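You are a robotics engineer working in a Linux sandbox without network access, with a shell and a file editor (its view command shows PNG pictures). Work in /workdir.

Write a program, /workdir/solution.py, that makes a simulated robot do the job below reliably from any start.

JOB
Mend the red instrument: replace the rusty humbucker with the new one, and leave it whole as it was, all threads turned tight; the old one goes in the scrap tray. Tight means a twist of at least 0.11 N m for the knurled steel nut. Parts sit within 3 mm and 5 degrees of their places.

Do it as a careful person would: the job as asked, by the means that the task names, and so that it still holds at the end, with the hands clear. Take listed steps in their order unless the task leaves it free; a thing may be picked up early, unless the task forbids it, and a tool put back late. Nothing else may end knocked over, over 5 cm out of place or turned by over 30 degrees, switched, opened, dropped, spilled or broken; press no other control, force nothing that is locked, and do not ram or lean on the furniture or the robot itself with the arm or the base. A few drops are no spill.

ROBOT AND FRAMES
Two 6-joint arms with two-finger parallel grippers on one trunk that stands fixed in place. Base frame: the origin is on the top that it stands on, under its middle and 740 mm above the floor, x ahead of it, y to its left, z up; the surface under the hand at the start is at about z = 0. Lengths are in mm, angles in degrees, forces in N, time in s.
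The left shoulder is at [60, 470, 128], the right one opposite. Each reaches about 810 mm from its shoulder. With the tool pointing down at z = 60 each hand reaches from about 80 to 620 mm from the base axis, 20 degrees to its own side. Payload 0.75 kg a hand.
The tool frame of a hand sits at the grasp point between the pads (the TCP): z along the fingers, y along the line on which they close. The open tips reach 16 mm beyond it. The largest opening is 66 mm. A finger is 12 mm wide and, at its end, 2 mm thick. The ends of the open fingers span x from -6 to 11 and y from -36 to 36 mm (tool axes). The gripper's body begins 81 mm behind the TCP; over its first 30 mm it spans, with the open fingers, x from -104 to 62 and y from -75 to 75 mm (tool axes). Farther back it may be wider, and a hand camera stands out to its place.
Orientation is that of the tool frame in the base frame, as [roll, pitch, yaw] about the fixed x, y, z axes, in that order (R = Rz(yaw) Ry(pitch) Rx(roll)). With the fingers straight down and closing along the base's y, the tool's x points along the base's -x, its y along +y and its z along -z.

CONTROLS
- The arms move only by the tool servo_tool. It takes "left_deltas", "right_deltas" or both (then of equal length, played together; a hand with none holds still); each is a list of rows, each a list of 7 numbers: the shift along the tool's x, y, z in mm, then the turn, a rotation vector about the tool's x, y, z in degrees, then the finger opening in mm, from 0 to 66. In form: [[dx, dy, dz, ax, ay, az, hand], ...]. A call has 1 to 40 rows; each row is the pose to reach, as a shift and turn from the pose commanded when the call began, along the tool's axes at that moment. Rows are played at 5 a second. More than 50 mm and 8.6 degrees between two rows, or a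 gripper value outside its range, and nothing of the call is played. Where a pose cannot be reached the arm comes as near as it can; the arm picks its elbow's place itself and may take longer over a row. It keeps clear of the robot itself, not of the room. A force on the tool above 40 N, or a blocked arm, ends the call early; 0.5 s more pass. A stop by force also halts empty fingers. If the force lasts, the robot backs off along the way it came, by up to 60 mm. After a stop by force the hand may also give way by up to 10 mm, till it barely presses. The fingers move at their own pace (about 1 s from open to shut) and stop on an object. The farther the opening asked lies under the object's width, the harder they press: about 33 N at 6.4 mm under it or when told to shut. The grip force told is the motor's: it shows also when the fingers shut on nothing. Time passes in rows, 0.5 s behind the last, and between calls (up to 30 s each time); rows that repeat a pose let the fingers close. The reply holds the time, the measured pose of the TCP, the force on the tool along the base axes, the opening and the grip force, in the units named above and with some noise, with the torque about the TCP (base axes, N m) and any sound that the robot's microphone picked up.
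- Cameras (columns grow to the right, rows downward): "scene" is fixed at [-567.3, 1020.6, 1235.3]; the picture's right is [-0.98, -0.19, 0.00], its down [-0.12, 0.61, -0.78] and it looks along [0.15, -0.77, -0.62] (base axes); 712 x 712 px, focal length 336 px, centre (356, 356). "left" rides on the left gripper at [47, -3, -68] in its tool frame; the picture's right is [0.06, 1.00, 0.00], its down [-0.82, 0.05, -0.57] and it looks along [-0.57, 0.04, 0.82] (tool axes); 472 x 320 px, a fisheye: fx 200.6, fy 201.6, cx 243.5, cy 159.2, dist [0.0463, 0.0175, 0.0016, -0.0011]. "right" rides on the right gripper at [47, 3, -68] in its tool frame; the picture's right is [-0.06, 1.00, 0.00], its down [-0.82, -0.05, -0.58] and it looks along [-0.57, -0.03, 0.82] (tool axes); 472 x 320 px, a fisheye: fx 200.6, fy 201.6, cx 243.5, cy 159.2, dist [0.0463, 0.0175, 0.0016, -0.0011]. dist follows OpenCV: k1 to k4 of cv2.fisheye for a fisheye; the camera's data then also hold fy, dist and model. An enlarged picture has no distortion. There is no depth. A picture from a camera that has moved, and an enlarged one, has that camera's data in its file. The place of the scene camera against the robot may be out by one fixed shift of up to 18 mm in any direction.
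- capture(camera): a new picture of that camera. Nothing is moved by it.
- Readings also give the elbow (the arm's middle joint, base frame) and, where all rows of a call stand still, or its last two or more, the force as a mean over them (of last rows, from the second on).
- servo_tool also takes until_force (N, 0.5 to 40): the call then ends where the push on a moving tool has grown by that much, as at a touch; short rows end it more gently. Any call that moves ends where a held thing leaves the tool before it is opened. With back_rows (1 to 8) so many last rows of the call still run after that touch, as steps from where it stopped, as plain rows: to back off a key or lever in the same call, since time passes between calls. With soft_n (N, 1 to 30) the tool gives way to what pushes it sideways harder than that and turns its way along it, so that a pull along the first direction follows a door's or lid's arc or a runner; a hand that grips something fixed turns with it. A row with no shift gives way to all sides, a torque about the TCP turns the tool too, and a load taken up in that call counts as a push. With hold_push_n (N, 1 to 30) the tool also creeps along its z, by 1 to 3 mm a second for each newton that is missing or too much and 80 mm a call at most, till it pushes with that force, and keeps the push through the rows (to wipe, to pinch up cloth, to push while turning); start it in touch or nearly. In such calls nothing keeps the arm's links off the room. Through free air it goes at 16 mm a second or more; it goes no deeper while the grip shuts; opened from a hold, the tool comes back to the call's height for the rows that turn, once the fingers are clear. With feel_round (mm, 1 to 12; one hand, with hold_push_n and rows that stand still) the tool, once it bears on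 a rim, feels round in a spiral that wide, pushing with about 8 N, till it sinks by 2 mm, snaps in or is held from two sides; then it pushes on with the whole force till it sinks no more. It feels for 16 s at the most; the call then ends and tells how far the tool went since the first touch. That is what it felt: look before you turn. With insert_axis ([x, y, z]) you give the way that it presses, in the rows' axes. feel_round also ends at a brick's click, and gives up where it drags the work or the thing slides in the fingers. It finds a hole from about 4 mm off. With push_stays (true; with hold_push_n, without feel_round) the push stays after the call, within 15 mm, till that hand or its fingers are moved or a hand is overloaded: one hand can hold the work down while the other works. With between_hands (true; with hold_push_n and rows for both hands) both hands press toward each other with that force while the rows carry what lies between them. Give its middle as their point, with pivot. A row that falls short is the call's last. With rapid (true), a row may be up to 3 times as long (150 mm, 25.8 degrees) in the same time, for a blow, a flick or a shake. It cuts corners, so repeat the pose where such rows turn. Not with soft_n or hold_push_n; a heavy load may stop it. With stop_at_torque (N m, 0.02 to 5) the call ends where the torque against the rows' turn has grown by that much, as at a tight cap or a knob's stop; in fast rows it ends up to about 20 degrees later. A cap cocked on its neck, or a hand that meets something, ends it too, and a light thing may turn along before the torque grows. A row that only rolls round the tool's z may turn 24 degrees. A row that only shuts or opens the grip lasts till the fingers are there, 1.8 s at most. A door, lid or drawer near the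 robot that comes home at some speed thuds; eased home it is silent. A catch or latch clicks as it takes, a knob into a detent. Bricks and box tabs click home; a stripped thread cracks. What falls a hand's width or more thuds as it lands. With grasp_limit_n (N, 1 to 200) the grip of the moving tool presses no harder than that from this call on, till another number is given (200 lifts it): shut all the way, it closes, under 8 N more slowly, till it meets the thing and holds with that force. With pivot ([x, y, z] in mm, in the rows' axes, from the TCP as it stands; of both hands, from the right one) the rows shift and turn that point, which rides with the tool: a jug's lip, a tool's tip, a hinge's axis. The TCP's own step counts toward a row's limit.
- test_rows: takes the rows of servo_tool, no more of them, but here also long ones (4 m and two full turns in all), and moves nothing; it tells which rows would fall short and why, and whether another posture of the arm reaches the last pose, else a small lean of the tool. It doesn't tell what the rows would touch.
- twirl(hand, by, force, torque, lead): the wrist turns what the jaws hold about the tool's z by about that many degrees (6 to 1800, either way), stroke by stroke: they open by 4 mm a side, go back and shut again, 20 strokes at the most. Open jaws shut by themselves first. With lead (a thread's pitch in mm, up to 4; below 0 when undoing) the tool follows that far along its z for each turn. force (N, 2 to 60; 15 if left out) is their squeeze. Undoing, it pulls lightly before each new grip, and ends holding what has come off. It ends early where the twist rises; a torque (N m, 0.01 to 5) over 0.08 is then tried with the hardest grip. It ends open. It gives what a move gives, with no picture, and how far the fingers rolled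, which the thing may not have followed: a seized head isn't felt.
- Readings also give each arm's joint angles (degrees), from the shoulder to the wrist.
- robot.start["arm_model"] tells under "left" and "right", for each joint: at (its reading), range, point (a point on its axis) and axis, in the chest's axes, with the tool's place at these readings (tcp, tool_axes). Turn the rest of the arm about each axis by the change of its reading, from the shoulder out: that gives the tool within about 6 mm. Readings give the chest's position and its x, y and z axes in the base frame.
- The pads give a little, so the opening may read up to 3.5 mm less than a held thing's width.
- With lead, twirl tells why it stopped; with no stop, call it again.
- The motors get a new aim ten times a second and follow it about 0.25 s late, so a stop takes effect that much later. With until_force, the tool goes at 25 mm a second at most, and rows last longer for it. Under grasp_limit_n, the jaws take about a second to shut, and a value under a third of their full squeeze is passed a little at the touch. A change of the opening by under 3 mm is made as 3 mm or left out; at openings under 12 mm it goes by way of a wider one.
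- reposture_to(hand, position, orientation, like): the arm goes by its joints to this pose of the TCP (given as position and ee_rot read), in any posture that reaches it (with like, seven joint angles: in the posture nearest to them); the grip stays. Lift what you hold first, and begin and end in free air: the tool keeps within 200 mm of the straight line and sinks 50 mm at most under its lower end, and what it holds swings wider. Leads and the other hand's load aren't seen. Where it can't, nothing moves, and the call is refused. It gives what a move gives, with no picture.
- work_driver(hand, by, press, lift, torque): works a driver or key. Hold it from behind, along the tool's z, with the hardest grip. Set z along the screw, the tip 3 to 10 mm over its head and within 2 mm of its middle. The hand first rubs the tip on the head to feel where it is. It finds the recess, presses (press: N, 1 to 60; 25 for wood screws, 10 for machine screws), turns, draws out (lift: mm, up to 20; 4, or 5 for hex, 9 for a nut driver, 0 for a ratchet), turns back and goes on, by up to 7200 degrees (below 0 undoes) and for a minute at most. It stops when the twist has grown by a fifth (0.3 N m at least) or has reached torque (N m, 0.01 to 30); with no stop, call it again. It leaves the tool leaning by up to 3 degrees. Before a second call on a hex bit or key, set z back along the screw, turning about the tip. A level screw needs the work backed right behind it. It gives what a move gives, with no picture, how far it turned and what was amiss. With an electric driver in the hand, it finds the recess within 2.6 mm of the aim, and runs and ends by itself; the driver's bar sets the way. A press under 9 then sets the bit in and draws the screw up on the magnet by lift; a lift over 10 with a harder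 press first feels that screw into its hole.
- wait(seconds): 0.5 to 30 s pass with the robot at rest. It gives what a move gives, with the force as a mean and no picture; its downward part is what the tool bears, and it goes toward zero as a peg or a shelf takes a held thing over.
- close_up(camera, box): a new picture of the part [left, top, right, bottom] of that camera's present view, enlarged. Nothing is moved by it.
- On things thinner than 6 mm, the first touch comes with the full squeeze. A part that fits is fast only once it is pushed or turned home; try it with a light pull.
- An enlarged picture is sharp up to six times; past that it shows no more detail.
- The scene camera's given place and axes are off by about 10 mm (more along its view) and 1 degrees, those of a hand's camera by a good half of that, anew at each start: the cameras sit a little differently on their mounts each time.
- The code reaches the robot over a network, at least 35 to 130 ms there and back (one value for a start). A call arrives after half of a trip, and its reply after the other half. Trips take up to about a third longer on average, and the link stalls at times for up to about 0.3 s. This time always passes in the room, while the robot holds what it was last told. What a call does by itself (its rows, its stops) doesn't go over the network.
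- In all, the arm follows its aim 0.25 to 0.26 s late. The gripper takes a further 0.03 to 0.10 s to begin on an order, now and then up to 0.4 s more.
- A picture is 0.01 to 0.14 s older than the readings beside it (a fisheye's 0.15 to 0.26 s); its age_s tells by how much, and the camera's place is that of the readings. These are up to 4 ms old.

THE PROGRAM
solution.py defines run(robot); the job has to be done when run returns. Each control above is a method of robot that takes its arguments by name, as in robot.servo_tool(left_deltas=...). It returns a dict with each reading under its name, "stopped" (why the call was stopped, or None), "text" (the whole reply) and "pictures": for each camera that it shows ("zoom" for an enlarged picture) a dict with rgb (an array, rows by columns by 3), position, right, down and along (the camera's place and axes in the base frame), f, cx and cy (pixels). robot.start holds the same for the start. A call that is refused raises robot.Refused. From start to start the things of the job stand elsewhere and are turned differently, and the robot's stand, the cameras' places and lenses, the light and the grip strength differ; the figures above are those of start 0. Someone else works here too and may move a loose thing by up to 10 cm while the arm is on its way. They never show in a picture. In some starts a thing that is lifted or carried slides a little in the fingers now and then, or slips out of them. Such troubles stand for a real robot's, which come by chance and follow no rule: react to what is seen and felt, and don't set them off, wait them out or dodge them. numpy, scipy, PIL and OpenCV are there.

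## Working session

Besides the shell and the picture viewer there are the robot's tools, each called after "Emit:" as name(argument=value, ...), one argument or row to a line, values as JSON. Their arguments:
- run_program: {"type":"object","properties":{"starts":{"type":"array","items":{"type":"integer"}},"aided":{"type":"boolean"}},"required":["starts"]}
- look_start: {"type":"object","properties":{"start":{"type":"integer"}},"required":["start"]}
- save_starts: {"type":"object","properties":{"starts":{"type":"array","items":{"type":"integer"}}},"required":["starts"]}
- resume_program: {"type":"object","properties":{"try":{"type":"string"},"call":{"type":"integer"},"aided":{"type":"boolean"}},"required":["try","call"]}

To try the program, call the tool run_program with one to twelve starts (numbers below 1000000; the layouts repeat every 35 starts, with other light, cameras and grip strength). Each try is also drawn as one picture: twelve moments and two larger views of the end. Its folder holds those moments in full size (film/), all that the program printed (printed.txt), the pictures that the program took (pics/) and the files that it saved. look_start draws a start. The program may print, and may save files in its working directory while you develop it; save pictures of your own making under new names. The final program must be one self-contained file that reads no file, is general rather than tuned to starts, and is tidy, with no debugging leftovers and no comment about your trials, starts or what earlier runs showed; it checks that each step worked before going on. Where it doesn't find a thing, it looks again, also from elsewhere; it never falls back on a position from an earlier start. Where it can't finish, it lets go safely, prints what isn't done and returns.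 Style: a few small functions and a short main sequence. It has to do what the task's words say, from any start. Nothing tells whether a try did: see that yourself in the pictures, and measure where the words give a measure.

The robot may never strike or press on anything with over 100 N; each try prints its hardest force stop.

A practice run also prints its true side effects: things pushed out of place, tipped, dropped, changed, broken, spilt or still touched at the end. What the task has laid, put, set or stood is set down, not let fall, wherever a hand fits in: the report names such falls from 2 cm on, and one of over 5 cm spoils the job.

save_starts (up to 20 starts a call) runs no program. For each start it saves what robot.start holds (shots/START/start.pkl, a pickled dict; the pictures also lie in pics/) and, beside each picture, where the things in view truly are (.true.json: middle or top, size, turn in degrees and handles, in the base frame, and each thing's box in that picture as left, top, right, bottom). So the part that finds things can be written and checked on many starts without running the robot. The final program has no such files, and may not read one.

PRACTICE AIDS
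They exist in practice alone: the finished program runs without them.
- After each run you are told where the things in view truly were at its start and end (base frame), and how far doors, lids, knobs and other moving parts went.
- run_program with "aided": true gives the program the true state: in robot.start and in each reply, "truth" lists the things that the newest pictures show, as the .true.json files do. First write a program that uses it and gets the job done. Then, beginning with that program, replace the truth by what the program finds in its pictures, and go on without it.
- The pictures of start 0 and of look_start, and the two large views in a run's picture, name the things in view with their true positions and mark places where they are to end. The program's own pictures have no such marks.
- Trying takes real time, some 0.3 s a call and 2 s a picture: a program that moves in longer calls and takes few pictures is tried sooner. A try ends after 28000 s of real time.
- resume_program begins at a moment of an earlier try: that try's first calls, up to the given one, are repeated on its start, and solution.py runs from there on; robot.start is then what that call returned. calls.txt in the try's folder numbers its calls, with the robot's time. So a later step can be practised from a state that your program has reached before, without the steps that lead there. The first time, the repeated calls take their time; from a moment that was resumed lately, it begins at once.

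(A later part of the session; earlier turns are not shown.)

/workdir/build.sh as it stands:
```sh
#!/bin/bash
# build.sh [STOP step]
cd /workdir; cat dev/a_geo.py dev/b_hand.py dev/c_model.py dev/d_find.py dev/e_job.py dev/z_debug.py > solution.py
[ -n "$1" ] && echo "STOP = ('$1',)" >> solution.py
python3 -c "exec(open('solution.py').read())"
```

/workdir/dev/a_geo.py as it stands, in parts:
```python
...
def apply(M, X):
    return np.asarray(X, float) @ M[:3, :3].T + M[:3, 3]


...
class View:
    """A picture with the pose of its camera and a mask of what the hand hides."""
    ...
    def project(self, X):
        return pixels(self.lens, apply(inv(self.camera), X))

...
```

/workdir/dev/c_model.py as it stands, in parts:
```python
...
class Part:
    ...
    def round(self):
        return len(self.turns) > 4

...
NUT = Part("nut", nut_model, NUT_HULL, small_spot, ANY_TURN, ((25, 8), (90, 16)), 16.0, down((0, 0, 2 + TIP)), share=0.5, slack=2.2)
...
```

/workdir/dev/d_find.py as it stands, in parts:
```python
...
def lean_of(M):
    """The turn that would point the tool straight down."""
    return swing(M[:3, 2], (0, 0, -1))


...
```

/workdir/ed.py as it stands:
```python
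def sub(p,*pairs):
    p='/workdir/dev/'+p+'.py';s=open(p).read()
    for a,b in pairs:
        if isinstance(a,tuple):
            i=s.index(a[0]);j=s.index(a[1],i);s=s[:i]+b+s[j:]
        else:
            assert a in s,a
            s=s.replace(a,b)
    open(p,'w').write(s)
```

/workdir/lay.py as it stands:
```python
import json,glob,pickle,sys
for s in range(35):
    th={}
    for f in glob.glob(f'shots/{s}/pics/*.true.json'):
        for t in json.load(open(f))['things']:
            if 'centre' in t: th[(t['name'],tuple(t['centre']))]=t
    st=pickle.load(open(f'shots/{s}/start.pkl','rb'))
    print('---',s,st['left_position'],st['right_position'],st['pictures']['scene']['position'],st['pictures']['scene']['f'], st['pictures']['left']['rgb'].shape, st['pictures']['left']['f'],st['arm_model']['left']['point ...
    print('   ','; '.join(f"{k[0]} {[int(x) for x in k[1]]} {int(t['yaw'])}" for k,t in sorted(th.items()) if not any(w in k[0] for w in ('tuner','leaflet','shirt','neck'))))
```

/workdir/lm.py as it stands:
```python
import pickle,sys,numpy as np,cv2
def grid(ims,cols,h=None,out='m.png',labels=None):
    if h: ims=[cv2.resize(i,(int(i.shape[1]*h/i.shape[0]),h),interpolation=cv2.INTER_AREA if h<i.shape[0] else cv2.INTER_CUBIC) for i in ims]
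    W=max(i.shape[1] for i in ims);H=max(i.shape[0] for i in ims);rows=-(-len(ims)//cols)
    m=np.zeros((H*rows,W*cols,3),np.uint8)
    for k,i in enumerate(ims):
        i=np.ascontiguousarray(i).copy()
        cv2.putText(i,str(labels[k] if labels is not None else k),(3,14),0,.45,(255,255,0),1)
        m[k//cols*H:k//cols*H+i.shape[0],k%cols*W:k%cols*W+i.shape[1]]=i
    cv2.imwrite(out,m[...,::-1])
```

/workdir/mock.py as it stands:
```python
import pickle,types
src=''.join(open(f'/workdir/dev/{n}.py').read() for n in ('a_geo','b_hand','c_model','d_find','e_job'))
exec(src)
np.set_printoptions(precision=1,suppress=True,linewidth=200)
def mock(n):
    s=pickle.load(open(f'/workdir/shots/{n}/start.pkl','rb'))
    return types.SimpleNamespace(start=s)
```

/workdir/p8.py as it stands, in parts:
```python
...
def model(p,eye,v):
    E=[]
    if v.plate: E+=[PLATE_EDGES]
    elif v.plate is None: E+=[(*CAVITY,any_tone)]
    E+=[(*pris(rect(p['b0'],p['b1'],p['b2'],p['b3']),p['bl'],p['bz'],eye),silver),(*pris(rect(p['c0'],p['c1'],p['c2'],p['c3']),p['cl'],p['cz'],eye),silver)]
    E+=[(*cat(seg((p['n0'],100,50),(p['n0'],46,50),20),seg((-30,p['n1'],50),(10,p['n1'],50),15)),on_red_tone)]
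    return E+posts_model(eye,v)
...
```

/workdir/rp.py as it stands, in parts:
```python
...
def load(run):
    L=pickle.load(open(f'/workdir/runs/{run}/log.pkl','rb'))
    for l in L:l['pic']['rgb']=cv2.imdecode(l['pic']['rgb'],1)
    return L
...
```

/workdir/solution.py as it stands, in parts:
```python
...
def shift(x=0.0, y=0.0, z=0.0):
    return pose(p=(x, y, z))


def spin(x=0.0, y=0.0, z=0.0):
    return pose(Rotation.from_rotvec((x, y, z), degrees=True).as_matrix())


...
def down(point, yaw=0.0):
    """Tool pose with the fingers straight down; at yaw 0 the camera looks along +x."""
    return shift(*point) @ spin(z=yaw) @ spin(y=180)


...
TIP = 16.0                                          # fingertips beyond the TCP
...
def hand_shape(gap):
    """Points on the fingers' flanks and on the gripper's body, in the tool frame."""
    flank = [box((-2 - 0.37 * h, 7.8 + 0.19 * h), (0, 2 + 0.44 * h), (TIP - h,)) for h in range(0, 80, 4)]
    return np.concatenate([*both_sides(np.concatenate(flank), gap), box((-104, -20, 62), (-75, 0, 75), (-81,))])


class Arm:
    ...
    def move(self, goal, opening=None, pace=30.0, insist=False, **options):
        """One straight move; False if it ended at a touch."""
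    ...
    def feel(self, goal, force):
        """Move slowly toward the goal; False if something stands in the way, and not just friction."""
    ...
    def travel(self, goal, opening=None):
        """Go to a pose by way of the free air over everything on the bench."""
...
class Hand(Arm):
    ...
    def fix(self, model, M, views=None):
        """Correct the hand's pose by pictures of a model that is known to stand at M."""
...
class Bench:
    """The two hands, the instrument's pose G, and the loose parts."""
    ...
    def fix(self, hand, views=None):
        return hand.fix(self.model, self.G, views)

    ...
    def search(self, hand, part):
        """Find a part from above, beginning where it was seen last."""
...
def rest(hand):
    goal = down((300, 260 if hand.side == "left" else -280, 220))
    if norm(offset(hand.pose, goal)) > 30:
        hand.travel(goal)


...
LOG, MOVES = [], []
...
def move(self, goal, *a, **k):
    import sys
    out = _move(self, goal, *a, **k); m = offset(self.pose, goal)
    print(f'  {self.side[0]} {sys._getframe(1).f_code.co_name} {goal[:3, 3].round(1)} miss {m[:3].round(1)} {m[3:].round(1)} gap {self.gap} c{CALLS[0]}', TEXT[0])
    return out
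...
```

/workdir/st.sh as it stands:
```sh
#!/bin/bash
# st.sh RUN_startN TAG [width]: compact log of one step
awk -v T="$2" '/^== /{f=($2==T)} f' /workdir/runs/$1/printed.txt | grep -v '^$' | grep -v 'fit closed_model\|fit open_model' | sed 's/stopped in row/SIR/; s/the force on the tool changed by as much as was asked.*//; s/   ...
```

View /workdir/m.png

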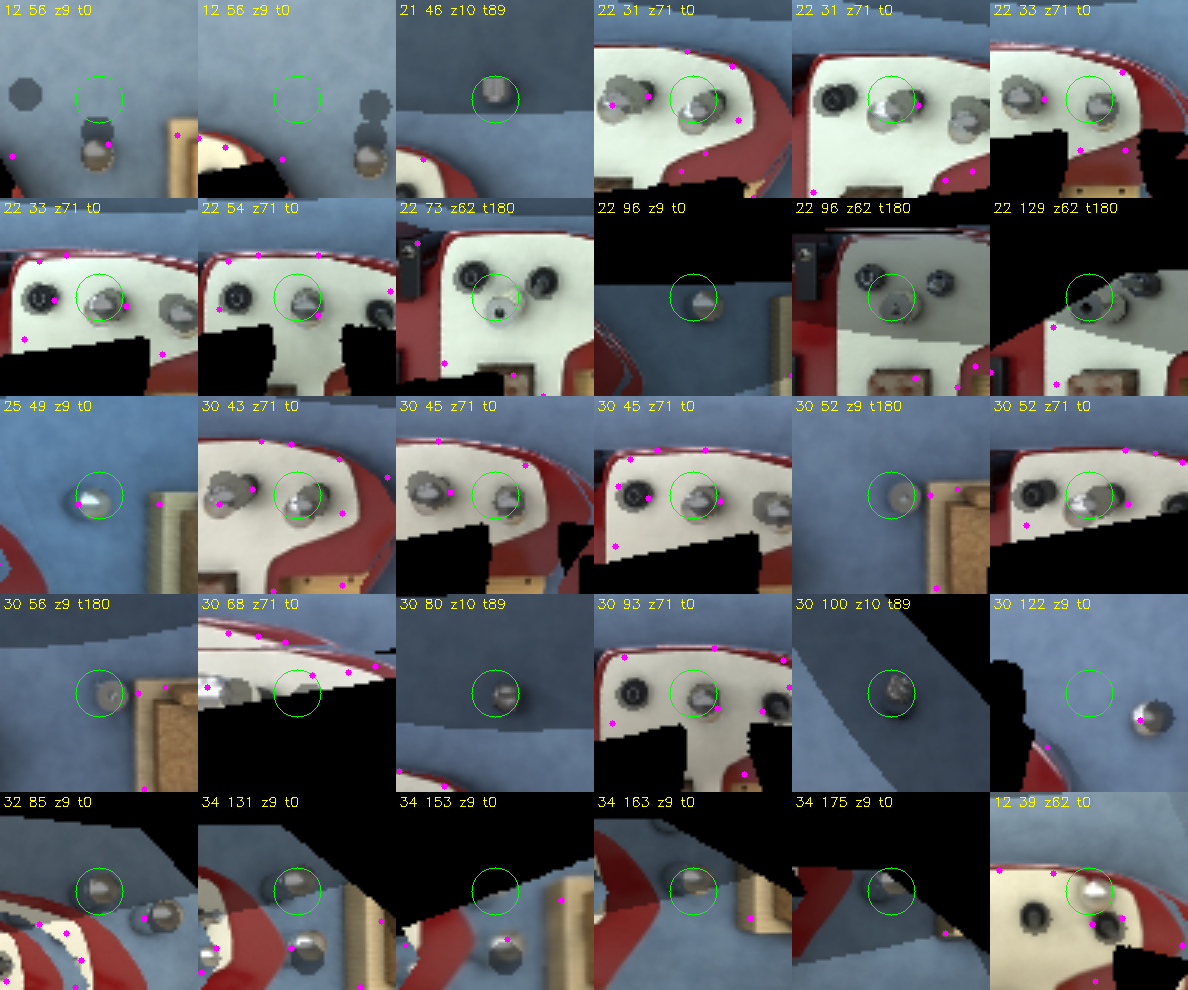

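```bash
cd /workdir; rm -f m.png; python3 - <<'E'
exec(open('/workdir/rp.py').read().split("if __name__")[0])
from lm import grid
def things(l):
    T=l['truth'] or [];return T['things'] if isinstance(T,dict) else T
ims=[];lab=[]
for run in ('051_start105','051_start106','051_start107'):
    L=pickle.load(open(f'/workdir/runs/{run}/log.pkl','rb'))
    for want in (180,0):
        R=[]
        for i,l in enumerate(L):
            if len(l['fits'])!=1 or l['fits'][0]['name']!='nut_model' or l['fits'][0]['share']<.7 or l['gap']<20:continue
            M=l['fits'][0]['M']
            for t in things(l):
                if 'nut' in t['name'] and norm(t['centre'][:2]-M[:2,3])<14 and abs(t['tilt']-want)<5 :R.append(i)
        for i in (R[:1]+R[-1:]):
            l=L[i];rgb=cv2.imdecode(l['pic']['rgb'],1);v=View(dict(l['pic'],rgb=rgb),l['fits'][0]['camera']);uv=v.project(apply(l['fits'][0]['M'],NUT.hull))
            r=int(np.ptp(uv,axis=0).max()*.6);u0=((uv.min(0)+uv.max(0))/2-r).astype(int).clip(0,472-2*r)
            ims.append(cv2.resize(rgb[u0[1]:u0[1]+2*r,u0[0]:u0[0]+2*r],(300,300),interpolation=cv2.INTER_CUBIC));lab.append(f'{run[-3:]} {i} t{want}')
    del L
grid(ims,4,300,labels=lab)
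E
```

```text
(no output)
```

View /workdir/m.png

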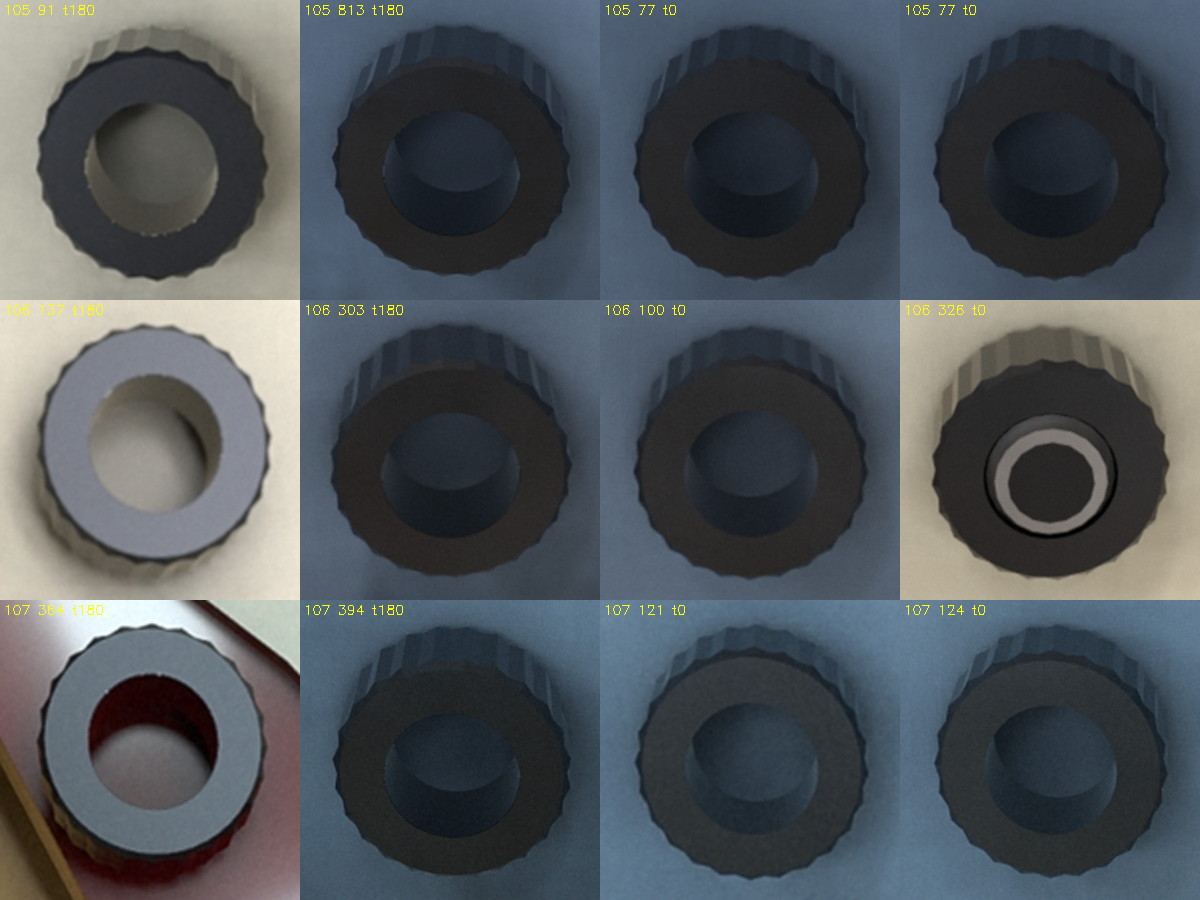

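```bash
cd /workdir; ./st.sh 051_start106 pull0 140 | grep -v 'best ev\|> fix' | awk '/> search/{n++} n==1||n==2' | grep -v 'home_in\|l travel.*200\. \]' | head -60
```

```text
 > search knob [242.1 181.7 11.5 0.7 86.6] mid [233. 182. 12.] true [([233.0, 179.0, 10.0], -90.0, 89, [0.0, 21.0])]
 > choose_grasp [242.1 181.7 11.5 -1.1 86.6] [14.39 0.8 -9.52 -0. 75. 0. ] 32.0
 > free_spot [196. 116. 0. 50.3 0. ]
 l travel [220.3 153.5 134.4] miss [-1.2 0.8 1.1] [-0. -0.3 0. ] gap 31.5 c152 
 l travel [220.3 153.5 79.6] miss [ 1. -0.2 1. ] [-0.3 -0.2 -0.2] gap 31.5 c153 
 fit knob_model #[59] share 0.66 ev 2.3 d [-3.57 2.91 -0.22] [-0.37 0.25 1.7 ]
 fit knob_model #[60] share 0.82 ev 4.0 d [-21.43 2.91 -0.1 ] [-0.52 0.29 2.1 ]
 l travel [225.5 171.6 44.5] miss [ 0.5 -0.6 0.2] [-0.4 -0.1 0.3] gap 31.5 c156 
 fit knob_model #[61] share 0.77 ev 3.1 d [ 1.96 0.43 -0.04] [ 0.37 -0.52 -0.4 ]
 l feel [231.1 180. 25.5] miss [ 0.4 -0.2 0.5] [-0.3 -0.4 -0. ] gap 31.5 c158 
 l grip at [230.9 180.9 24.9] j6 73.5 F [-0.4, -0.1, 0.1] Tz 0.01 gap 19.4 c159 
 l take [230.9 180.9 54.9] miss [0. 1. 0.6] [0.2 0.1 0. ] gap 19.2 c160 
 fit knob_model #[62] share 0.92 ev 3.7 d [ 1.24 0.34 -0.9 ] [-0.2 -1.21 -1.12]
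 > see_held True [ -8.22 -0.03 -3.48 0.66 -76.97 0.17]
 l rise [230.7 179.9 134.4] miss [ 0.3 -0.5 -0.1] [-0. 0.1 -0. ] gap 19.2 c162 
 l travel [201.2 122.1 133.6] miss [ 0.2 -1. 1.4] [-0.4 0.2 0.1] gap 19.2 c163 
 l travel [201.2 122.1 55.7] miss [ 0.2 -0.3 1.9] [ 0.1 -0. -0. ] gap 19.2 c164 
 l feel [201.2 122.1 5.7] miss [ 0.5 0.1 -22.9] [ 0.3 -0.2 -0.2] gap 19.2 c166 SIR 10 (left hand): 
 l feel [201.2 122.1 5.7] miss [ 0.5 0.2 -22.9] [ 0.4 -0.2 -0.1] gap 19.2 c168 SIR 3 (left hand): 
 l feel [201.2 122.1 5.7] miss [ 0.8 0.7 -22.6] [ 0.6 -0.3 -0.3] gap 19.2 c170 SIR 4 (left hand): 
 l grip at [200.6 121.3 28.4] j6 70.2 F [1.2, -1.6, -1.3] Tz -0.03 gap 30.3 c171 
 l release [214.4 137.9 62.1] miss [-0.9 0. -1.7] [0.2 0.3 0.2] gap 30.3 c172 
 fit knob_model #[63] share 0.45 ev -0.1 d [ 4.37 -7.09 1.66] [ 1.14 -1.74 -0.33]
Trying again: the knob is not where it was set down
 l grip at [216. 137.9 64.8] j6 72.4 F [-1.3, 1.0, -2.2] Tz 0.09 gap 41.3 c174 
 l release [229.6 154.6 98.5] miss [-0.2 0.2 -0.9] [-0.1 0.3 -0.2] gap 41.3 c175 
 l rise [229.9 154.3 133.5] miss [ 0.2 -0.1 -0.5] [ 0. -0.1 -0. ] gap 41.3 c176 
 l travel [229.7 154.4 134.1] miss [-0.5 -0.4 -0.1] [-0.2 0.1 -0. ] gap 66.0 c177 
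 > search knob [198. 116.8 13. 62.3 88. ] mid [194. 109. 13.] true [([192.0, 104.0, 10.0], -28.0, 89, [0.0, 21.0])]
 > choose_grasp [198. 116.8 13. 62.3 88. ] [12.56 0. -9.64 -0. 75. -0. ] 32.0
 > free_spot [246. 182. 0. 0.3 0. ]
 l travel [186.5 96.5 135.6] miss [-0.5 -0.2 2. ] [-0.2 -0.4 -0. ] gap 32.0 c189 
 l travel [186.5 96.5 84.3] miss [-0.7 -1.1 0.6] [-0.2 -0.1 0. ] gap 32.0 c190 
 fit knob_model #[70] share 0.61 ev 1.7 d [-2.71 -1.46 -2.22] [-0.86 1.1 0.78]
 l travel [188.6 103.3 45.1] miss [ 0.7 -1. 1.7] [-0.3 0. 0.1] gap 32.0 c193 
 fit knob_model #[72] share 0.86 ev 3.9 d [ 1.43 1.36 -0.45] [ 1.49 -0.6 -0.29]
 l feel [192.1 108.2 23. ] miss [-0.8 -0.3 1. ] [ 0.2 -0.1 0.1] gap 32.0 c195 
 l grip at [193.5 109.2 21.7] j6 137.3 F [-0.5, 2.6, 0.2] Tz -0.02 gap 19.8 c196 
 l take [193.5 109.2 51.7] miss [0.6 1. 1. ] [-0.2 -0.2 0. ] gap 19.8 c197 
 fit knob_model #[73] share 1.00 ev 4.3 d [0.57 0.49 0.52] [ 1.24 -0.41 0.35]
 > see_held True [ -7.16 0.19 -7.32 -0.46 -76.43 -0.12]
 l rise [192.9 107.4 135.6] miss [-0.6 0.7 0.3] [-0. 0. -0.1] gap 19.8 c199 
 l travel [252.8 182. 133.7] miss [-0.7 0.4 -0.1] [-0.1 0.3 -0.1] gap 19.8 c200 
 l travel [252.8 182. 51.9] miss [-0.3 -1.4 0.8] [-0. 0.4 0. ] gap 19.8 c201 
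 l feel [252.8 182. 1.9] miss [ -0.9 -2. -24. ] [-0.2 0.1 0. ] gap 19.8 c203 SIR 10 (left hand): 
 l feel [252.8 182. 1.9] miss [ -1. -1.8 -23.9] [-0. 0.1 -0.1] gap 19.8 c205 SIR 3 (left hand): 
 l feel [252.8 182. 1.9] miss [ -1. -1.9 -23.9] [ 0.2 -0. -0.1] gap 19.8 c207 SIR 3 (left hand): 
 l grip at [253.9 183.8 25.7] j6 32.2 F [0.7, -0.3, -0.2] Tz -0.02 gap 30.8 c208 
 l release [274.7 184.3 59.9] miss [-0.8 0.9 -0.2] [-0.1 0.2 0. ] gap 30.8 c209 
 fit knob_model #[74] share 0.32 ev -1.2 d [ 7.36 -2.73 -2.3 ] [-0.66 1.21 -1.03]
Trying again: the knob is not where it was set down
 l grip at [276.2 183.4 60.7] j6 33.2 F [-2.2, 2.2, -0.9] Tz 0.06 gap 41.9 c211 
 l release [296.8 183.8 95. ] miss [-0.3 -0.7 3.3] [-0.2 -0.1 -0.1] gap 41.9 c212 
 l rise [297.1 184.5 133.7] miss [-0.6 -0.2 1.2] [-0.2 0.1 0.1] gap 41.9 c213 
 l travel [297.7 184.7 132.5] miss [-0.1 0. -0.3] [ 0. -0. -0.1] gap 65.8 c214 
```

```bash
cd /workdir; python3 - <<'E'
exec(open('/workdir/mock.py').read())
import glob
for d in sorted(glob.glob('runs/05[01]_start*/moves.pkl')):
    Mv=pickle.load(open(d,'rb'));best={}
    for m in Mv:
        R=m['read'];lean=norm(lean_of(R))
        if lean>27 and R[2,3]<45:
            pts=apply(R,np.array([(-104,0,-81),(62,0,-81),(0,75,-81),(0,-75,-81)]))[:,2];k=pts.argmin()
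            hit='stopped' in m['text'] and 'as much as was asked' not in m['text']
            if hit:print(d[5:17],'HIT',m['tag'],m['by'],R[:3,3].round(),'lean',round(lean),pts.round(),m['F'],m['text'][:90])
            elif k not in best or pts[k]<best[k][0]:best[k]=(round(pts[k]),round(lean),round(R[2,3]))
    print(d[5:17],{int(k):v for k,v in best.items()})
E
```

```text
050_start12/ {}
050_start21/ {1: (23, 49, 16)}
050_start22/ {}
050_start24/ {}
050_start25/ {}
050_start30/ {0: (15, 45, 30), 1: (21, 53, 23)}
050_start32/ {}
050_start34/ {}
051_start101 {}
051_start102 {1: (37, 43, 20), 0: (39, 33, 28)}
051_start103 {1: (41, 44, 26), 0: (40, 39, 30)}
051_start104 {0: (32, 37, 30), 1: (23, 52, 22)}
051_start105 {}
051_start106 {0: (36, 33, 24), 1: (22, 58, 32)}
051_start107 {1: (48, 39, 24), 0: (42, 31, 26)}
```

```bash
cd /workdir; python3 - <<'E'
from ed import sub
sub('z_debug',("""    print(f'   fit {getattr""","""    if not QUIET[0] or out.evidence > 2.5: print(f'   fit {getattr"""),
("TEXT = ['']","TEXT, QUIET = [''], [0]\n_search = Bench.search\ndef search(*a):\n    QUIET[0] = 1\n    try: return _search(*a)\n    finally: QUIET[0] = 0\nBench.search = search"),
("LOG.append(dict(side=self.side, pic=v.lens,","LOG.append(dict(side=self.side, pic=dict(v.lens, rgb=cv2.imencode('.png' if not QUIET[0] else '.jpg', v.lens['rgb'], [cv2.IMWRITE_JPEG_QUALITY, 95, cv2.IMWRITE_JPEG_SAMPLING_FACTOR, cv2.IMWRITE_JPEG_SAMPLING_FACTOR_444])[1]),"),
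("""        for l in LOG:
            l['pic'] = dict(l['pic']); l['pic']['rgb'] = cv2.imencode('.png', l['pic']['rgb'])[1]
""",""),
("edges=[apply(out[0], e[0]).astype(np.float32) for e in model(apply(inv(out[0]), v.camera[:3, 3]), v)]))","edges=[] if QUIET[0] and out.evidence < 1.5 else [apply(out[0], e[0]).astype(np.float32) for e in model(apply(inv(out[0]), v.camera[:3, 3]), v)]))"))
E
./build.sh; cat >> solution.py <<'E'
def t_lean(bench):
    hand = bench.right; rest(bench.left)
    spot = shift(300, -400, 0)
    for turn, yaw in [((0, a), 0) for a in (-30, -42, -55)] + [((0, a), -60) for a in (45, 57, 70)] + [((a, 0), 0) for a in (48, 60, 70)]:
        goal = spot @ spin(z=yaw) @ spin(*turn) @ down((0, 0, TIP))
        try:
            hand.travel(shift(z=90) @ goal, 32); bench.fix(hand)
            hand.feel(shift(z=-10) @ goal, 8)
            print('LEAN', turn, 'tip', apply(hand.pose, (0, 0, TIP))[2].round(), 'fingers', apply(hand.pose, hand_shape(32)[:-9])[:, 2].min().round(), 'body', apply(hand.pose, np.array([(-104,0,-81),(62,0,-81),(0,75,-81),(0,-75,-81)]))[:, 2].round(), hand.readings['ft_force'], hand.readings['wrist_torque'])
            hand.move(shift(z=60) @ hand.pose)
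        except Failed as e: print('LEAN', turn, e)
_steps = steps
def steps(): s = _steps(); return s[:1] + [('tlean', t_lean)]
E
python3 lay.py 2>/dev/null | head -40 | cut -c1-150
```

```text
--- 0 [396.0, 470.5, 235.8] [412.8, -404.9, 242.0] [-567.3 1020.6 1235.3] 336.4 (320, 472, 3) 200.6 [60.0, 470.0, 0.0] [60.0, -470.0, 0.0] [0.1, 0.1, 
    dome knob [277, 65, 71] -90; knurled steel nut [277, 65, 56] -90; new humbucker [169, -265, 14] 145; rusty humbucker [366, -13, 50] -90; scrap tra
--- 1 [286.8, 28.9, 239.6] [336.7, -247.3, 276.5] [-1706.9   665.2   693. ] 348.2 (320, 472, 3) 200.6 [60.0, 470.0, 0.0] [60.0, -470.0, 0.0] [0.3, -0.
    dome knob [270, 15, 71] -90; dome knob [277, 65, 71] -90; knurled steel nut [266, -33, 56] -90; knurled steel nut [270, 15, 56] -90; knurled steel
--- 2 [397.0, 469.6, 304.8] [345.9, -361.0, 311.4] [-1990.5 -2604.   1171.6] 752.3 (320, 472, 3) 200.6 [60.0, 470.0, 0.0] [60.0, -470.0, 0.0] [0.1, 0.
    dome knob [270, 15, 71] -90; dome knob [277, 65, 71] -90; knurled steel nut [266, -33, 56] -90; knurled steel nut [270, 15, 56] -90; knurled steel
--- 3 [287.1, 21.9, 239.4] [339.1, -243.5, 265.6] [-247.5  505.8 1408.6] 370.8 (320, 472, 3) 200.6 [60.0, 470.0, 0.0] [60.0, -470.0, 0.0] [-0.1, 0.1, 
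    dome knob [270, 15, 71] -90; dome knob [277, 65, 71] -90; knurled steel nut [266, -33, 56] -90; knurled steel nut [270, 15, 56] -90; knurled steel
--- 4 [300.5, 470.2, 311.7] [309.0, -282.0, 316.0] [-289.2  862.6 1306.9] 369.2 (320, 472, 3) 200.6 [60.0, 470.0, 0.0] [60.0, -470.0, 0.0] [-0.0, -0.1
    dome knob [270, 15, 71] -90; dome knob [277, 65, 71] -90; knurled steel nut [266, -33, 56] -90; knurled steel nut [270, 15, 56] -90; knurled steel
--- 5 [348.9, 48.8, 239.7] [378.9, -386.7, 293.1] [-1464.7   356.2  1483.4] 359.7 (320, 472, 3) 200.6 [60.0, 470.0, 0.0] [60.0, -470.0, 0.0] [-0.0, 0.
    dome knob [270, 15, 71] -90; dome knob [277, 65, 71] -90; knurled steel nut [266, -33, 56] -90; new humbucker [272, -349, 14] -124; rusty humbucke
--- 6 [397.0, 470.7, 294.6] [321.1, -267.4, 300.5] [-1444.5   882.4  1217.3] 324.3 (320, 472, 3) 200.6 [60.0, 470.0, 0.0] [60.0, -470.0, 0.0] [-0.1, 0
    dome knob [270, 15, 71] -90; dome knob [277, 65, 71] -90; knurled steel nut [266, -33, 56] -90; knurled steel nut [270, 15, 56] -90; knurled steel
--- 7 [286.1, 32.6, 240.2] [357.3, -388.7, 295.9] [-1754.3    86.1  1492.4] 364.4 (320, 472, 3) 200.6 [60.0, 470.0, 0.0] [60.0, -470.0, 0.0] [-0.2, 0.
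    dome knob [270, 15, 71] -90; dome knob [277, 65, 71] -90; knurled steel nut [266, -33, 56] -90; knurled steel nut [270, 15, 56] -90; knurled steel
--- 8 [286.2, 36.5, 273.9] [350.1, -371.3, 264.1] [-1239.3   869.4  1561.3] 423.9 (320, 472, 3) 200.6 [60.0, 470.0, 0.0] [60.0, -470.0, 0.0] [0.1, -0.
    dome knob [270, 15, 71] -90; dome knob [277, 65, 71] -90; knurled steel nut [266, -33, 56] -90; knurled steel nut [270, 15, 56] -90; knurled steel
--- 9 [396.9, 469.8, 284.9] [386.9, -399.6, 289.8] [-740.8  984.8 1324.5] 327.3 (320, 472, 3) 200.6 [60.0, 470.0, 0.0] [60.0, -470.0, 0.0] [-0.1, -0.1
    dome knob [270, 15, 71] -90; dome knob [277, 65, 71] -90; knurled steel nut [266, -33, 56] -90; knurled steel nut [270, 15, 56] -90; knurled steel
--- 10 [285.3, 42.1, 277.5] [316.3, -273.7, 306.5] [-742.6  928.5 1557.2] 433.4 (320, 472, 3) 200.6 [60.0, 470.0, 0.0] [60.0, -470.0, 0.0] [-0.1, -0.2
    dome knob [270, 15, 71] -90; dome knob [277, 65, 71] -90; knurled steel nut [266, -33, 56] -90; knurled steel nut [270, 15, 56] -90; knurled steel
--- 11 [396.5, 469.6, 269.4] [303.4, -356.6, 275.1] [-355.6  795.7 1499.8] 382.9 (320, 472, 3) 200.6 [60.0, 470.0, 0.0] [60.0, -470.0, 0.0] [0.1, -0.1
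    dome knob [270, 15, 71] -90; knurled steel nut [266, -33, 56] -90; knurled steel nut [270, 15, 56] -90; new humbucker [215, -429, 14] 29; rusty hu
--- 12 [288.7, 13.4, 239.7] [348.1, -306.4, 271.0] [ -691.8 -2606.2  1260. ] 399.7 (320, 472, 3) 200.6 [60.0, 470.0, 0.0] [60.0, -470.0, 0.0] [-0.2, 0
    dome knob [270, 15, 71] -90; dome knob [277, 65, 71] -90; knurled steel nut [266, -33, 56] -90; knurled steel nut [270, 15, 56] -90; knurled steel
--- 13 [287.4, 24.7, 239.5] [370.6, -310.3, 278.4] [-1436.8   856.7   692.3] 329.5 (320, 472, 3) 200.6 [60.0, 470.0, 0.0] [60.0, -470.0, 0.0] [0.0, 0.
    dome knob [270, 15, 71] -90; dome knob [277, 65, 71] -90; knurled steel nut [266, -33, 56] -90; knurled steel nut [270, 15, 56] -90; knurled steel
--- 14 [287.6, 20.0, 239.7] [380.9, -272.7, 241.1] [-168.4  479.3 1397. ] 377.5 (320, 472, 3) 200.6 [60.0, 470.0, 0.0] [60.0, -470.0, 0.0] [0.1, -0.0,
    dome knob [270, 15, 71] -90; dome knob [277, 65, 71] -90; knurled steel nut [266, -33, 56] -90; knurled steel nut [270, 15, 56] -90; knurled steel
--- 15 [287.6, 24.2, 240.2] [282.3, -212.7, 288.8] [-1648.8 -2658.5  1449. ] 669.7 (320, 472, 3) 200.6 [60.0, 470.0, 0.0] [60.0, -470.0, 0.0] [0.1, -0
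    dome knob [270, 15, 71] -90; dome knob [277, 65, 71] -90; knurled steel nut [266, -33, 56] -90; knurled steel nut [270, 15, 56] -90; knurled steel
--- 16 [287.4, 16.7, 239.6] [285.4, -306.4, 334.7] [-927.6  810.2  964.7] 334.5 (320, 472, 3) 200.6 [60.0, 470.0, 0.0] [60.0, -470.0, 0.0] [0.1, 0.1, 
    dome knob [270, 15, 71] -90; dome knob [277, 65, 71] -90; knurled steel nut [266, -33, 56] -90; knurled steel nut [270, 15, 56] -90; knurled steel
--- 17 [287.1, 25.5, 239.8] [319.2, -269.9, 242.1] [-536.4  579.3 1481.4] 356.1 (320, 472, 3) 200.6 [60.0, 470.0, 0.0] [60.0, -470.0, 0.0] [-0.1, -0.0
    dome knob [270, 15, 71] -90; dome knob [277, 65, 71] -90; knurled steel nut [266, -33, 56] -90; knurled steel nut [270, 15, 56] -90; knurled steel
--- 18 [283.1, 55.1, 271.5] [274.0, -223.0, 322.2] [-1443.4   593.5  1132.7] 342.5 (320, 472, 3) 200.6 [60.0, 470.0, 0.0] [60.0, -470.0, 0.0] [-0.0, 0
    dome knob [270, 15, 71] -90; dome knob [277, 65, 71] -90; knurled steel nut [266, -33, 56] -90; knurled steel nut [270, 15, 56] -90; knurled steel
--- 19 [348.7, 53.2, 240.1] [407.1, -372.6, 242.2] [-1086.3   948.5  1482.8] 439.0 (320, 472, 3) 200.6 [60.0, 470.0, 0.0] [60.0, -470.0, 0.0] [0.2, -0
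    dome knob [270, 15, 71] -90; dome knob [277, 65, 71] -90; knurled steel nut [266, -33, 56] -90; new humbucker [193, -292, 14] -137; rusty humbucke
```

```bash
cd /workdir; python3 - <<'E'
s=open('solution.py').read()
s=s.replace("[((0, a), 0) for a in (-30, -42, -55)] + [((0, a), -60) for a in (45, 57, 70)]","[((0, a), 0) for a in (-45, -57, -70)] + [((0, a), 0) for a in (32, 44, 56)]")
s=s.replace("        goal = spot @ spin(z=yaw)","        spot = shift(400, -400) if turn[1] < 0 else shift(240, -400)\n        goal = spot @ spin(z=yaw)")
open('solution.py','w').write(s)
E
```

```text
(no output)
```

Emit:
run_program(
  starts=[106],
)

```text
start 106: the program ran to its end; ended at 172 s after 130 calls; force stops 0; side effects: none; picture: runs/052_start106/film.png
truly, at the start (base frame, mm): new humbucker middle [253.0, -275.0, 14.0], turned 87.0 degrees; scratch plate middle [349.0, 17.0, 58.0], turned -90.0 degrees; knurled steel nut middle [277.0, 65.0, 56.0], turned -90.0 degrees; knurled steel nut middle [270.0, 15.0, 56.0], turned -90.0 degrees; knurled steel nut middle [266.0, -33.0, 56.0], turned -90.0 degrees; dome knob middle [277.0, 65.0, 71.0], turned -90.0 degrees; dome knob middle [270.0, 15.0, 71.0], turned -90.0 degrees; rusty humbucker middle [366.0, -13.0, 50.0], turned -90.0 degrees; scrap tray top [519.0, -424.0, 4.0], turned -85.0 degrees; leaflet middle [623.0, -112.0, 133.0], turned -92.0 degrees; scrap tray middle [519.0, -424.0, 15.0], turned -85.0 degrees; bass tuner middle [202.0, 325.0, 28.0], turned -92.0 degrees
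truly, at the end (base frame, mm): new humbucker middle [253.0, -275.0, 14.0], turned 87.0 degrees; scratch plate middle [349.0, 17.0, 58.0], turned -90.0 degrees; knurled steel nut middle [270.0, 15.0, 56.0], turned -90.0 degrees; knurled steel nut middle [266.0, -33.0, 56.0], turned -90.0 degrees; dome knob middle [277.0, 65.0, 71.0], turned -90.0 degrees; dome knob middle [270.0, 15.0, 71.0], turned -90.0 degrees; rusty humbucker middle [366.0, -13.0, 50.0], turned -90.0 degrees; scrap tray top [519.0, -424.0, 4.0], turned -85.0 degrees; folded teal t-shirt middle [327.0, -644.0, 10.0], turned -91.0 degrees; folded teal t-shirt middle [324.0, -648.0, 31.0], turned -89.0 degrees; bass tuner middle [202.0, 325.0, 28.0], turned -92.0 degrees; scrap tray middle [519.0, -424.0, 15.0], turned -85.0 degrees; bass tuner middle [204.0, 440.0, 28.0], turned -88.0 degrees; bass neck middle [415.0, 566.0, 13.0], turned -90.0 degrees; bass tuner middle [201.0, 555.0, 28.0], turned -94.0 degrees
```

```bash
cd /workdir; grep 'LEAN\|FAIL' runs/052_start106/printed.txt | cut -c1-200
```

```text
LEAN (0, -45) tip 5.0 fingers -1.0 body [147.  29.  75.  72.] [-1.3, -0.2, -1.0] [-0.01, -0.08, -0.04]
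LEAN (0, -57) the right hand cannot reach [ 387. -400.   -1.]
LEAN (0, -70) the right hand cannot reach [ 385. -400.   -5.]
LEAN (0, 32) tip -0.0 fingers -2.0 body [ 26. 115.  80.  83.] [-2.5, -0.7, 1.4] [-0.04, -0.18, -0.02]
LEAN (0, 44) tip -0.0 fingers -2.0 body [ -3. 112.  68.  71.] [-2.1, 0.2, 0.0] [0.01, -0.22, -0.09]
LEAN (0, 56) tip 22.0 fingers 20.0 body [ -9. 128.  76.  78.] [-0.5, 0.1, -0.3] [0.04, 0.09, -0.04]
LEAN (48, 0) tip 15.0 fingers 1.0 body [ 77.  79. 135.  21.] [2.5, 0.6, -1.7] [0.07, -0.04, 0.01]
LEAN (60, 0) tip 23.0 fingers 7.0 body [ 72.  71. 136.   7.] [-2.0, 0.9, 4.9] [-0.76, -0.07, -0.21]
LEAN (70, 0) the right hand fell short of its goal
```

```bash
cd /workdir; ./st.sh 051_start107 pull1 150 | grep -v 'best ev\|> fix\| fit ' | awk '/> search/{n++} n==1' | grep -v 'home_in\|l travel.*200\. \]' | cut -c1-170 | head -34; echo ......; ./st.sh 051_start107 nut1 150 | grep -v 'best ev\|> fix\| fit \|l roll' | awk '/> search/{n++} n==1||n==2' | grep -v 'home_in\|l travel.*200\. \]' | head -50 | cut -c1-150
```

```text
 > search knob [137.6 71.9 14.8 -59.1 90.3] mid [142. 64. 15.] true [([137.0, 56.0, 10.0], 30.0, 90, [-4.0, 24.0])]
 > choose_grasp [137.6 71.9 14.8 -59.1 90.3] [-13. 0. -13. 0. -90. -0.] 32.0
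 > tune left sag [ 0.05 -0.77 -0.27 -0.07 -0.15 0.07] friction [0.09 0.62 0.42 0.16 0.2 0.14]
 > free_spot [314. 170. 0. 0.5 0. ]
 l travel [161.8 77.7 135.1] miss [ 0.6 -2.4 2.8] [-0.5 0.1 -0. ] gap 32.0 c193 
 l travel [161.8 77.7 83.8] miss [-0.2 -0.1 -0. ] [-0.4 0.1 -0.1] gap 32.0 c194 
 l travel [147.7 69.5 46.4] miss [ 0.3 -0. 1.9] [0. 0. 0.] gap 32.0 c196 
 l feel [142.4 66.6 24.8] miss [-0.2 -0.2 0.2] [-0.1 0.1 0.2] gap 32.0 c198 
 l grip at [142.3 66.7 24.5] j6 -5.0 F [1.6, -2.5, 2.7] Tz -0.06 gap 19.2 c199 
 l take [142.3 66.7 54.5] miss [ 0. -0.3 1.9] [-0.2 -0. 0.1] gap 19.2 c200 
 > see_held True [ 6.19 -0.02 -6.57 -1.44 90.49 -0.52]
 l rise [142.7 66.9 135.3] miss [ 0.6 -0.7 2.1] [-0. -0.1 0.2] gap 19.2 c202 
 l travel [303.2 170.3 132.2] miss [ 1. -0.8 -0.1] [ 0.1 -0.1 -0.2] gap 19.2 c203 
 l travel [303.2 170.3 52.2] miss [ 1.1 1.1 -1. ] [ 0.5 -0.1 0.1] gap 19.2 c204 
 l feel [303.2 170.3 2.2] miss [ 0.2 2.9 -22.4] [0.5 0.2 0.4] gap 19.2 c206 SIR 11 (left hand): 
 l feel [303.2 170.3 2.2] miss [ -0.1 4. -22.4] [0.7 0.4 0.5] gap 19.2 c208 SIR 3 (left hand): 
 l feel [303.2 170.3 2.2] miss [ -0.4 4.9 -22.5] [0.8 0.3 0.4] gap 19.2 c210 SIR 4 (left hand): 
 l grip at [302.9 169.2 24.4] j6 114.0 F [-5.2, 10.5, 3.5] Tz -0.32 gap 28.6 c211 
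 l release [276.9 170.1 54.8] miss [-0.1 4.3 -3.3] [ 1. 0.1 -0.1] gap 30.3 c212 
Trying again: the knob is not where it was set down
 l grip at [276.7 166.1 58.4] j6 110.3 F [-0.1, 0.7, -1.3] Tz -0.12 gap 41.1 c214 
Trying again: the left hand fell short of its goal
 l grip at [254.2 167. 87. ] j6 107.6 F [-0.3, -1.4, -0.5] Tz 0.06 gap 52.2 c217 
Trying again: the left hand fell short of its goal
 l grip at [252.7 168.2 88.5] j6 107.0 F [-0.4, 0.5, -2.9] Tz -0.06 gap 63.2 c220 
Trying again: the left hand fell short of its goal
 l grip at [251. 169.4 91.8] j6 106.2 F [0.3, -0.5, -1.1] Tz 0.0 gap 66.0 c223 
Trying again: the left hand fell short of its goal
Beginning the step again: the left hand does not get hold of the knob
 l rise [249.7 170. 132.4] miss [ 0.2 -1. -1.7] [ 0.2 0. -0.1] gap 66.0 c226 
 > free_spot [232. 140. 0. 0.5 0. ]
 > choose_grasp [307.7 164.8 10.4 0.1 49.8] [ -8.41 -0.09 3.83 0. -15. 0. ] 32.0
 > free_spot [234. 142. 0. 0.5 0. ]
 l travel [354.7 165.7 133.1] miss [-1.3 -1.2 1.8] [-0.1 0.2 -0. ] gap 32.0 c238 
......
 > search nut [272.8 24.2 52.3 -1.6 1. ] mid [273. 24. 56.] true []
 l travel [273.3 24.1 136. ] miss [1.2 0.3 4.5] [-0.6 -0.3 -0.1] gap 28.1 c1348 
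 l travel [273.3 24.1 116. ] miss [ 0.3 1.6 -3.1] [0.3 0. 0.4] gap 28.1 c1349 
 l travel [273.3 24.1 88. ] miss [-0.1 0.8 -0.6] [0.4 0.1 0. ] gap 28.1 c1352 
 l feel [273.3 24.1 72. ] miss [ 0. 0.1 -1. ] [0.1 0.2 0.3] gap 28.1 c1355 
 l grip at [273.4 24. 72.8] j6 61.3 F [0.3, -0.8, -0.3] Tz -0.02 gap 28.1 c1356 
 l grip at [273.5 24.2 71.8] j6 -164.9 F [-0.1, -0.4, -0.2] Tz -0.01 gap 16.0 c1358 
 l grip at [272.8 23.3 72.6] j6 164.8 F [1.4, -2.6, 0.5] Tz -0.04 gap 27.9 c1360 
 l grip at [273.4 23.3 73. ] j6 -164.7 F [2.0, -3.1, 0.0] Tz -0.01 gap 15.8 c1362 
 l grip at [272.6 23.5 73.4] j6 164.9 F [1.3, -3.1, -0.4] Tz 0.02 gap 27.9 c1364 
 l grip at [273.4 23.5 73.5] j6 -164.8 F [1.2, -2.3, 0.9] Tz -0.02 gap 15.8 c1366 
 l grip at [272.6 23.6 74.2] j6 164.7 F [-0.8, 3.4, -0.9] Tz 0.02 gap 27.9 c1368 
 l grip at [273.4 24.1 73.2] j6 -164.7 F [1.2, -2.6, 0.1] Tz 0.03 gap 15.8 c1373 
 l grip at [272.6 24.3 73.8] j6 164.5 F [-0.4, -0.4, 0.4] Tz 0.06 gap 27.9 c1375 
 l grip at [273.2 23.7 74. ] j6 -165.1 F [2.1, -2.6, 0.1] Tz 0.04 gap 15.8 c1377 
 l grip at [272.5 24.2 74.3] j6 164.8 F [1.1, -1.7, -0.2] Tz 0.02 gap 27.9 c1379 
 l grip at [272.7 24.2 74.4] j6 -164.8 F [1.3, -3.1, 0.5] Tz -0.02 gap 15.8 c1381 
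 l grip at [272.9 24.2 74.8] j6 164.8 F [1.4, -2.6, 1.2] Tz 0.01 gap 27.9 c1383 
 l grip at [273.3 23.3 74.5] j6 -165.0 F [3.0, -5.0, 1.0] Tz -0.01 gap 15.8 c1386 
Trying again: the nut slipped out of the fingers
 l grip at [272.8 24.3 76.3] j6 165.0 F [-0.6, -1.0, -1.2] Tz 0.03 gap 16.7 c1390 
 l release [272.7 24.4 116.3] miss [ 0.3 -1.1 0.9] [-0.4 -0.1 0.1] gap 16.7 c1391 
 l rise [272.4 25.6 136. ] miss [ 0.4 -0.3 5.6] [-0.5 -0.4 0.1] gap 16.7 c1392 
 l travel [272. 25.9 130.4] miss [ 0.1 0.4 -2. ] [0.1 0. 0. ] gap 66.0 c1393 
 > search nut [ 273.3 24.8 52.2 -259.1 1.9] mid [273. 25. 56.] true []
 l travel [273.3 24.1 136. ] miss [1.3 0.6 0.7] [-0.1 -0.1 0.2] gap 28.1 c1408 
 l travel [273.3 24.1 116. ] miss [-1.3 1.1 -4.9] [0.7 0.3 0.2] gap 28.1 c1409 
 l travel [273.3 24.1 88. ] miss [-1.4 0.4 -1.5] [0.2 0.1 0. ] gap 28.1 c1412 
 l feel [273.3 24.1 72. ] miss [-1. -0. -1.] [0.4 0.1 0.1] gap 28.1 c1415 
 l grip at [273.8 24.6 72.8] j6 61.2 F [0.5, -1.1, 0.4] Tz 0.0 gap 28.1 c1416 
 l grip at [273. 24.4 70.6] j6 -164.4 F [0.7, -1.4, 0.2] Tz -0.01 gap 16.3 c1420 
 l grip at [272.6 24.1 70.5] j6 164.5 F [0.3, -2.2, 1.4] Tz -0.01 gap 28.4 c1422 
 l grip at [272.3 24.5 70.7] j6 -165.1 F [2.4, -2.4, 1.4] Tz 0.02 gap 16.5 c1424 
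 l grip at [272.1 24.6 70.8] j6 164.8 F [1.8, -3.5, 0.6] Tz 0.0 gap 27.5 c1426 
 l grip at [274. 23. 72.9] j6 -164.9 F [0.3, -0.4, 0.4] Tz -0.01 gap 16.0 c1430 
 l grip at [272.5 23. 73.3] j6 164.9 F [-0.5, 0.2, -1.3] Tz 0.01 gap 28.1 c1432 
 l grip at [272.5 24.8 73. ] j6 -164.8 F [-1.1, 2.8, 0.3] Tz -0.01 gap 16.0 c1435 
 l grip at [272. 25.4 73.3] j6 164.9 F [-1.5, 3.1, -0.5] Tz -0.03 gap 27.9 c1437 
 l grip at [273.8 23.7 74.4] j6 -164.8 F [0.4, -1.7, 0.1] Tz -0.01 gap 15.8 c1440 
 l grip at [273. 23.3 75.3] j6 164.8 F [0.2, 1.0, -0.1] Tz -0.02 gap 27.9 c1442 
 l grip at [273.5 23.5 75.2] j6 -164.8 F [1.6, -2.1, 1.1] Tz 0.01 gap 15.8 c1444 
 l grip at [273. 23.8 75.5] j6 164.7 F [-0.4, 0.0, 0.1] Tz 0.03 gap 27.9 c1446 
 l grip at [273.3 23.7 75.9] j6 -164.6 F [1.0, -2.1, 0.6] Tz 0.0 gap 15.8 c1448 
Trying again: the left hand met something on its way
 l grip at [270.3 16.6 80.4] j6 164.6 F [2.6, -6.7, 1.0] Tz -0.02 gap 11.1 c1451 
 l release [269.6 17.6 120.4] miss [ 0.2 -1.4 3.3] [-0.6 -0.2 -0. ] gap 11.1 c1452 
 l rise [269.4 19. 136. ] miss [ 0.7 -1.1 2.4] [-0.6 -0.3 0.1] gap 11.1 c1453 
 l travel [268.7 20.1 133.6] miss [ 0.3 -0.5 -0.8] [-0.1 -0.1 -0. ] gap 66.0 c1454 
```

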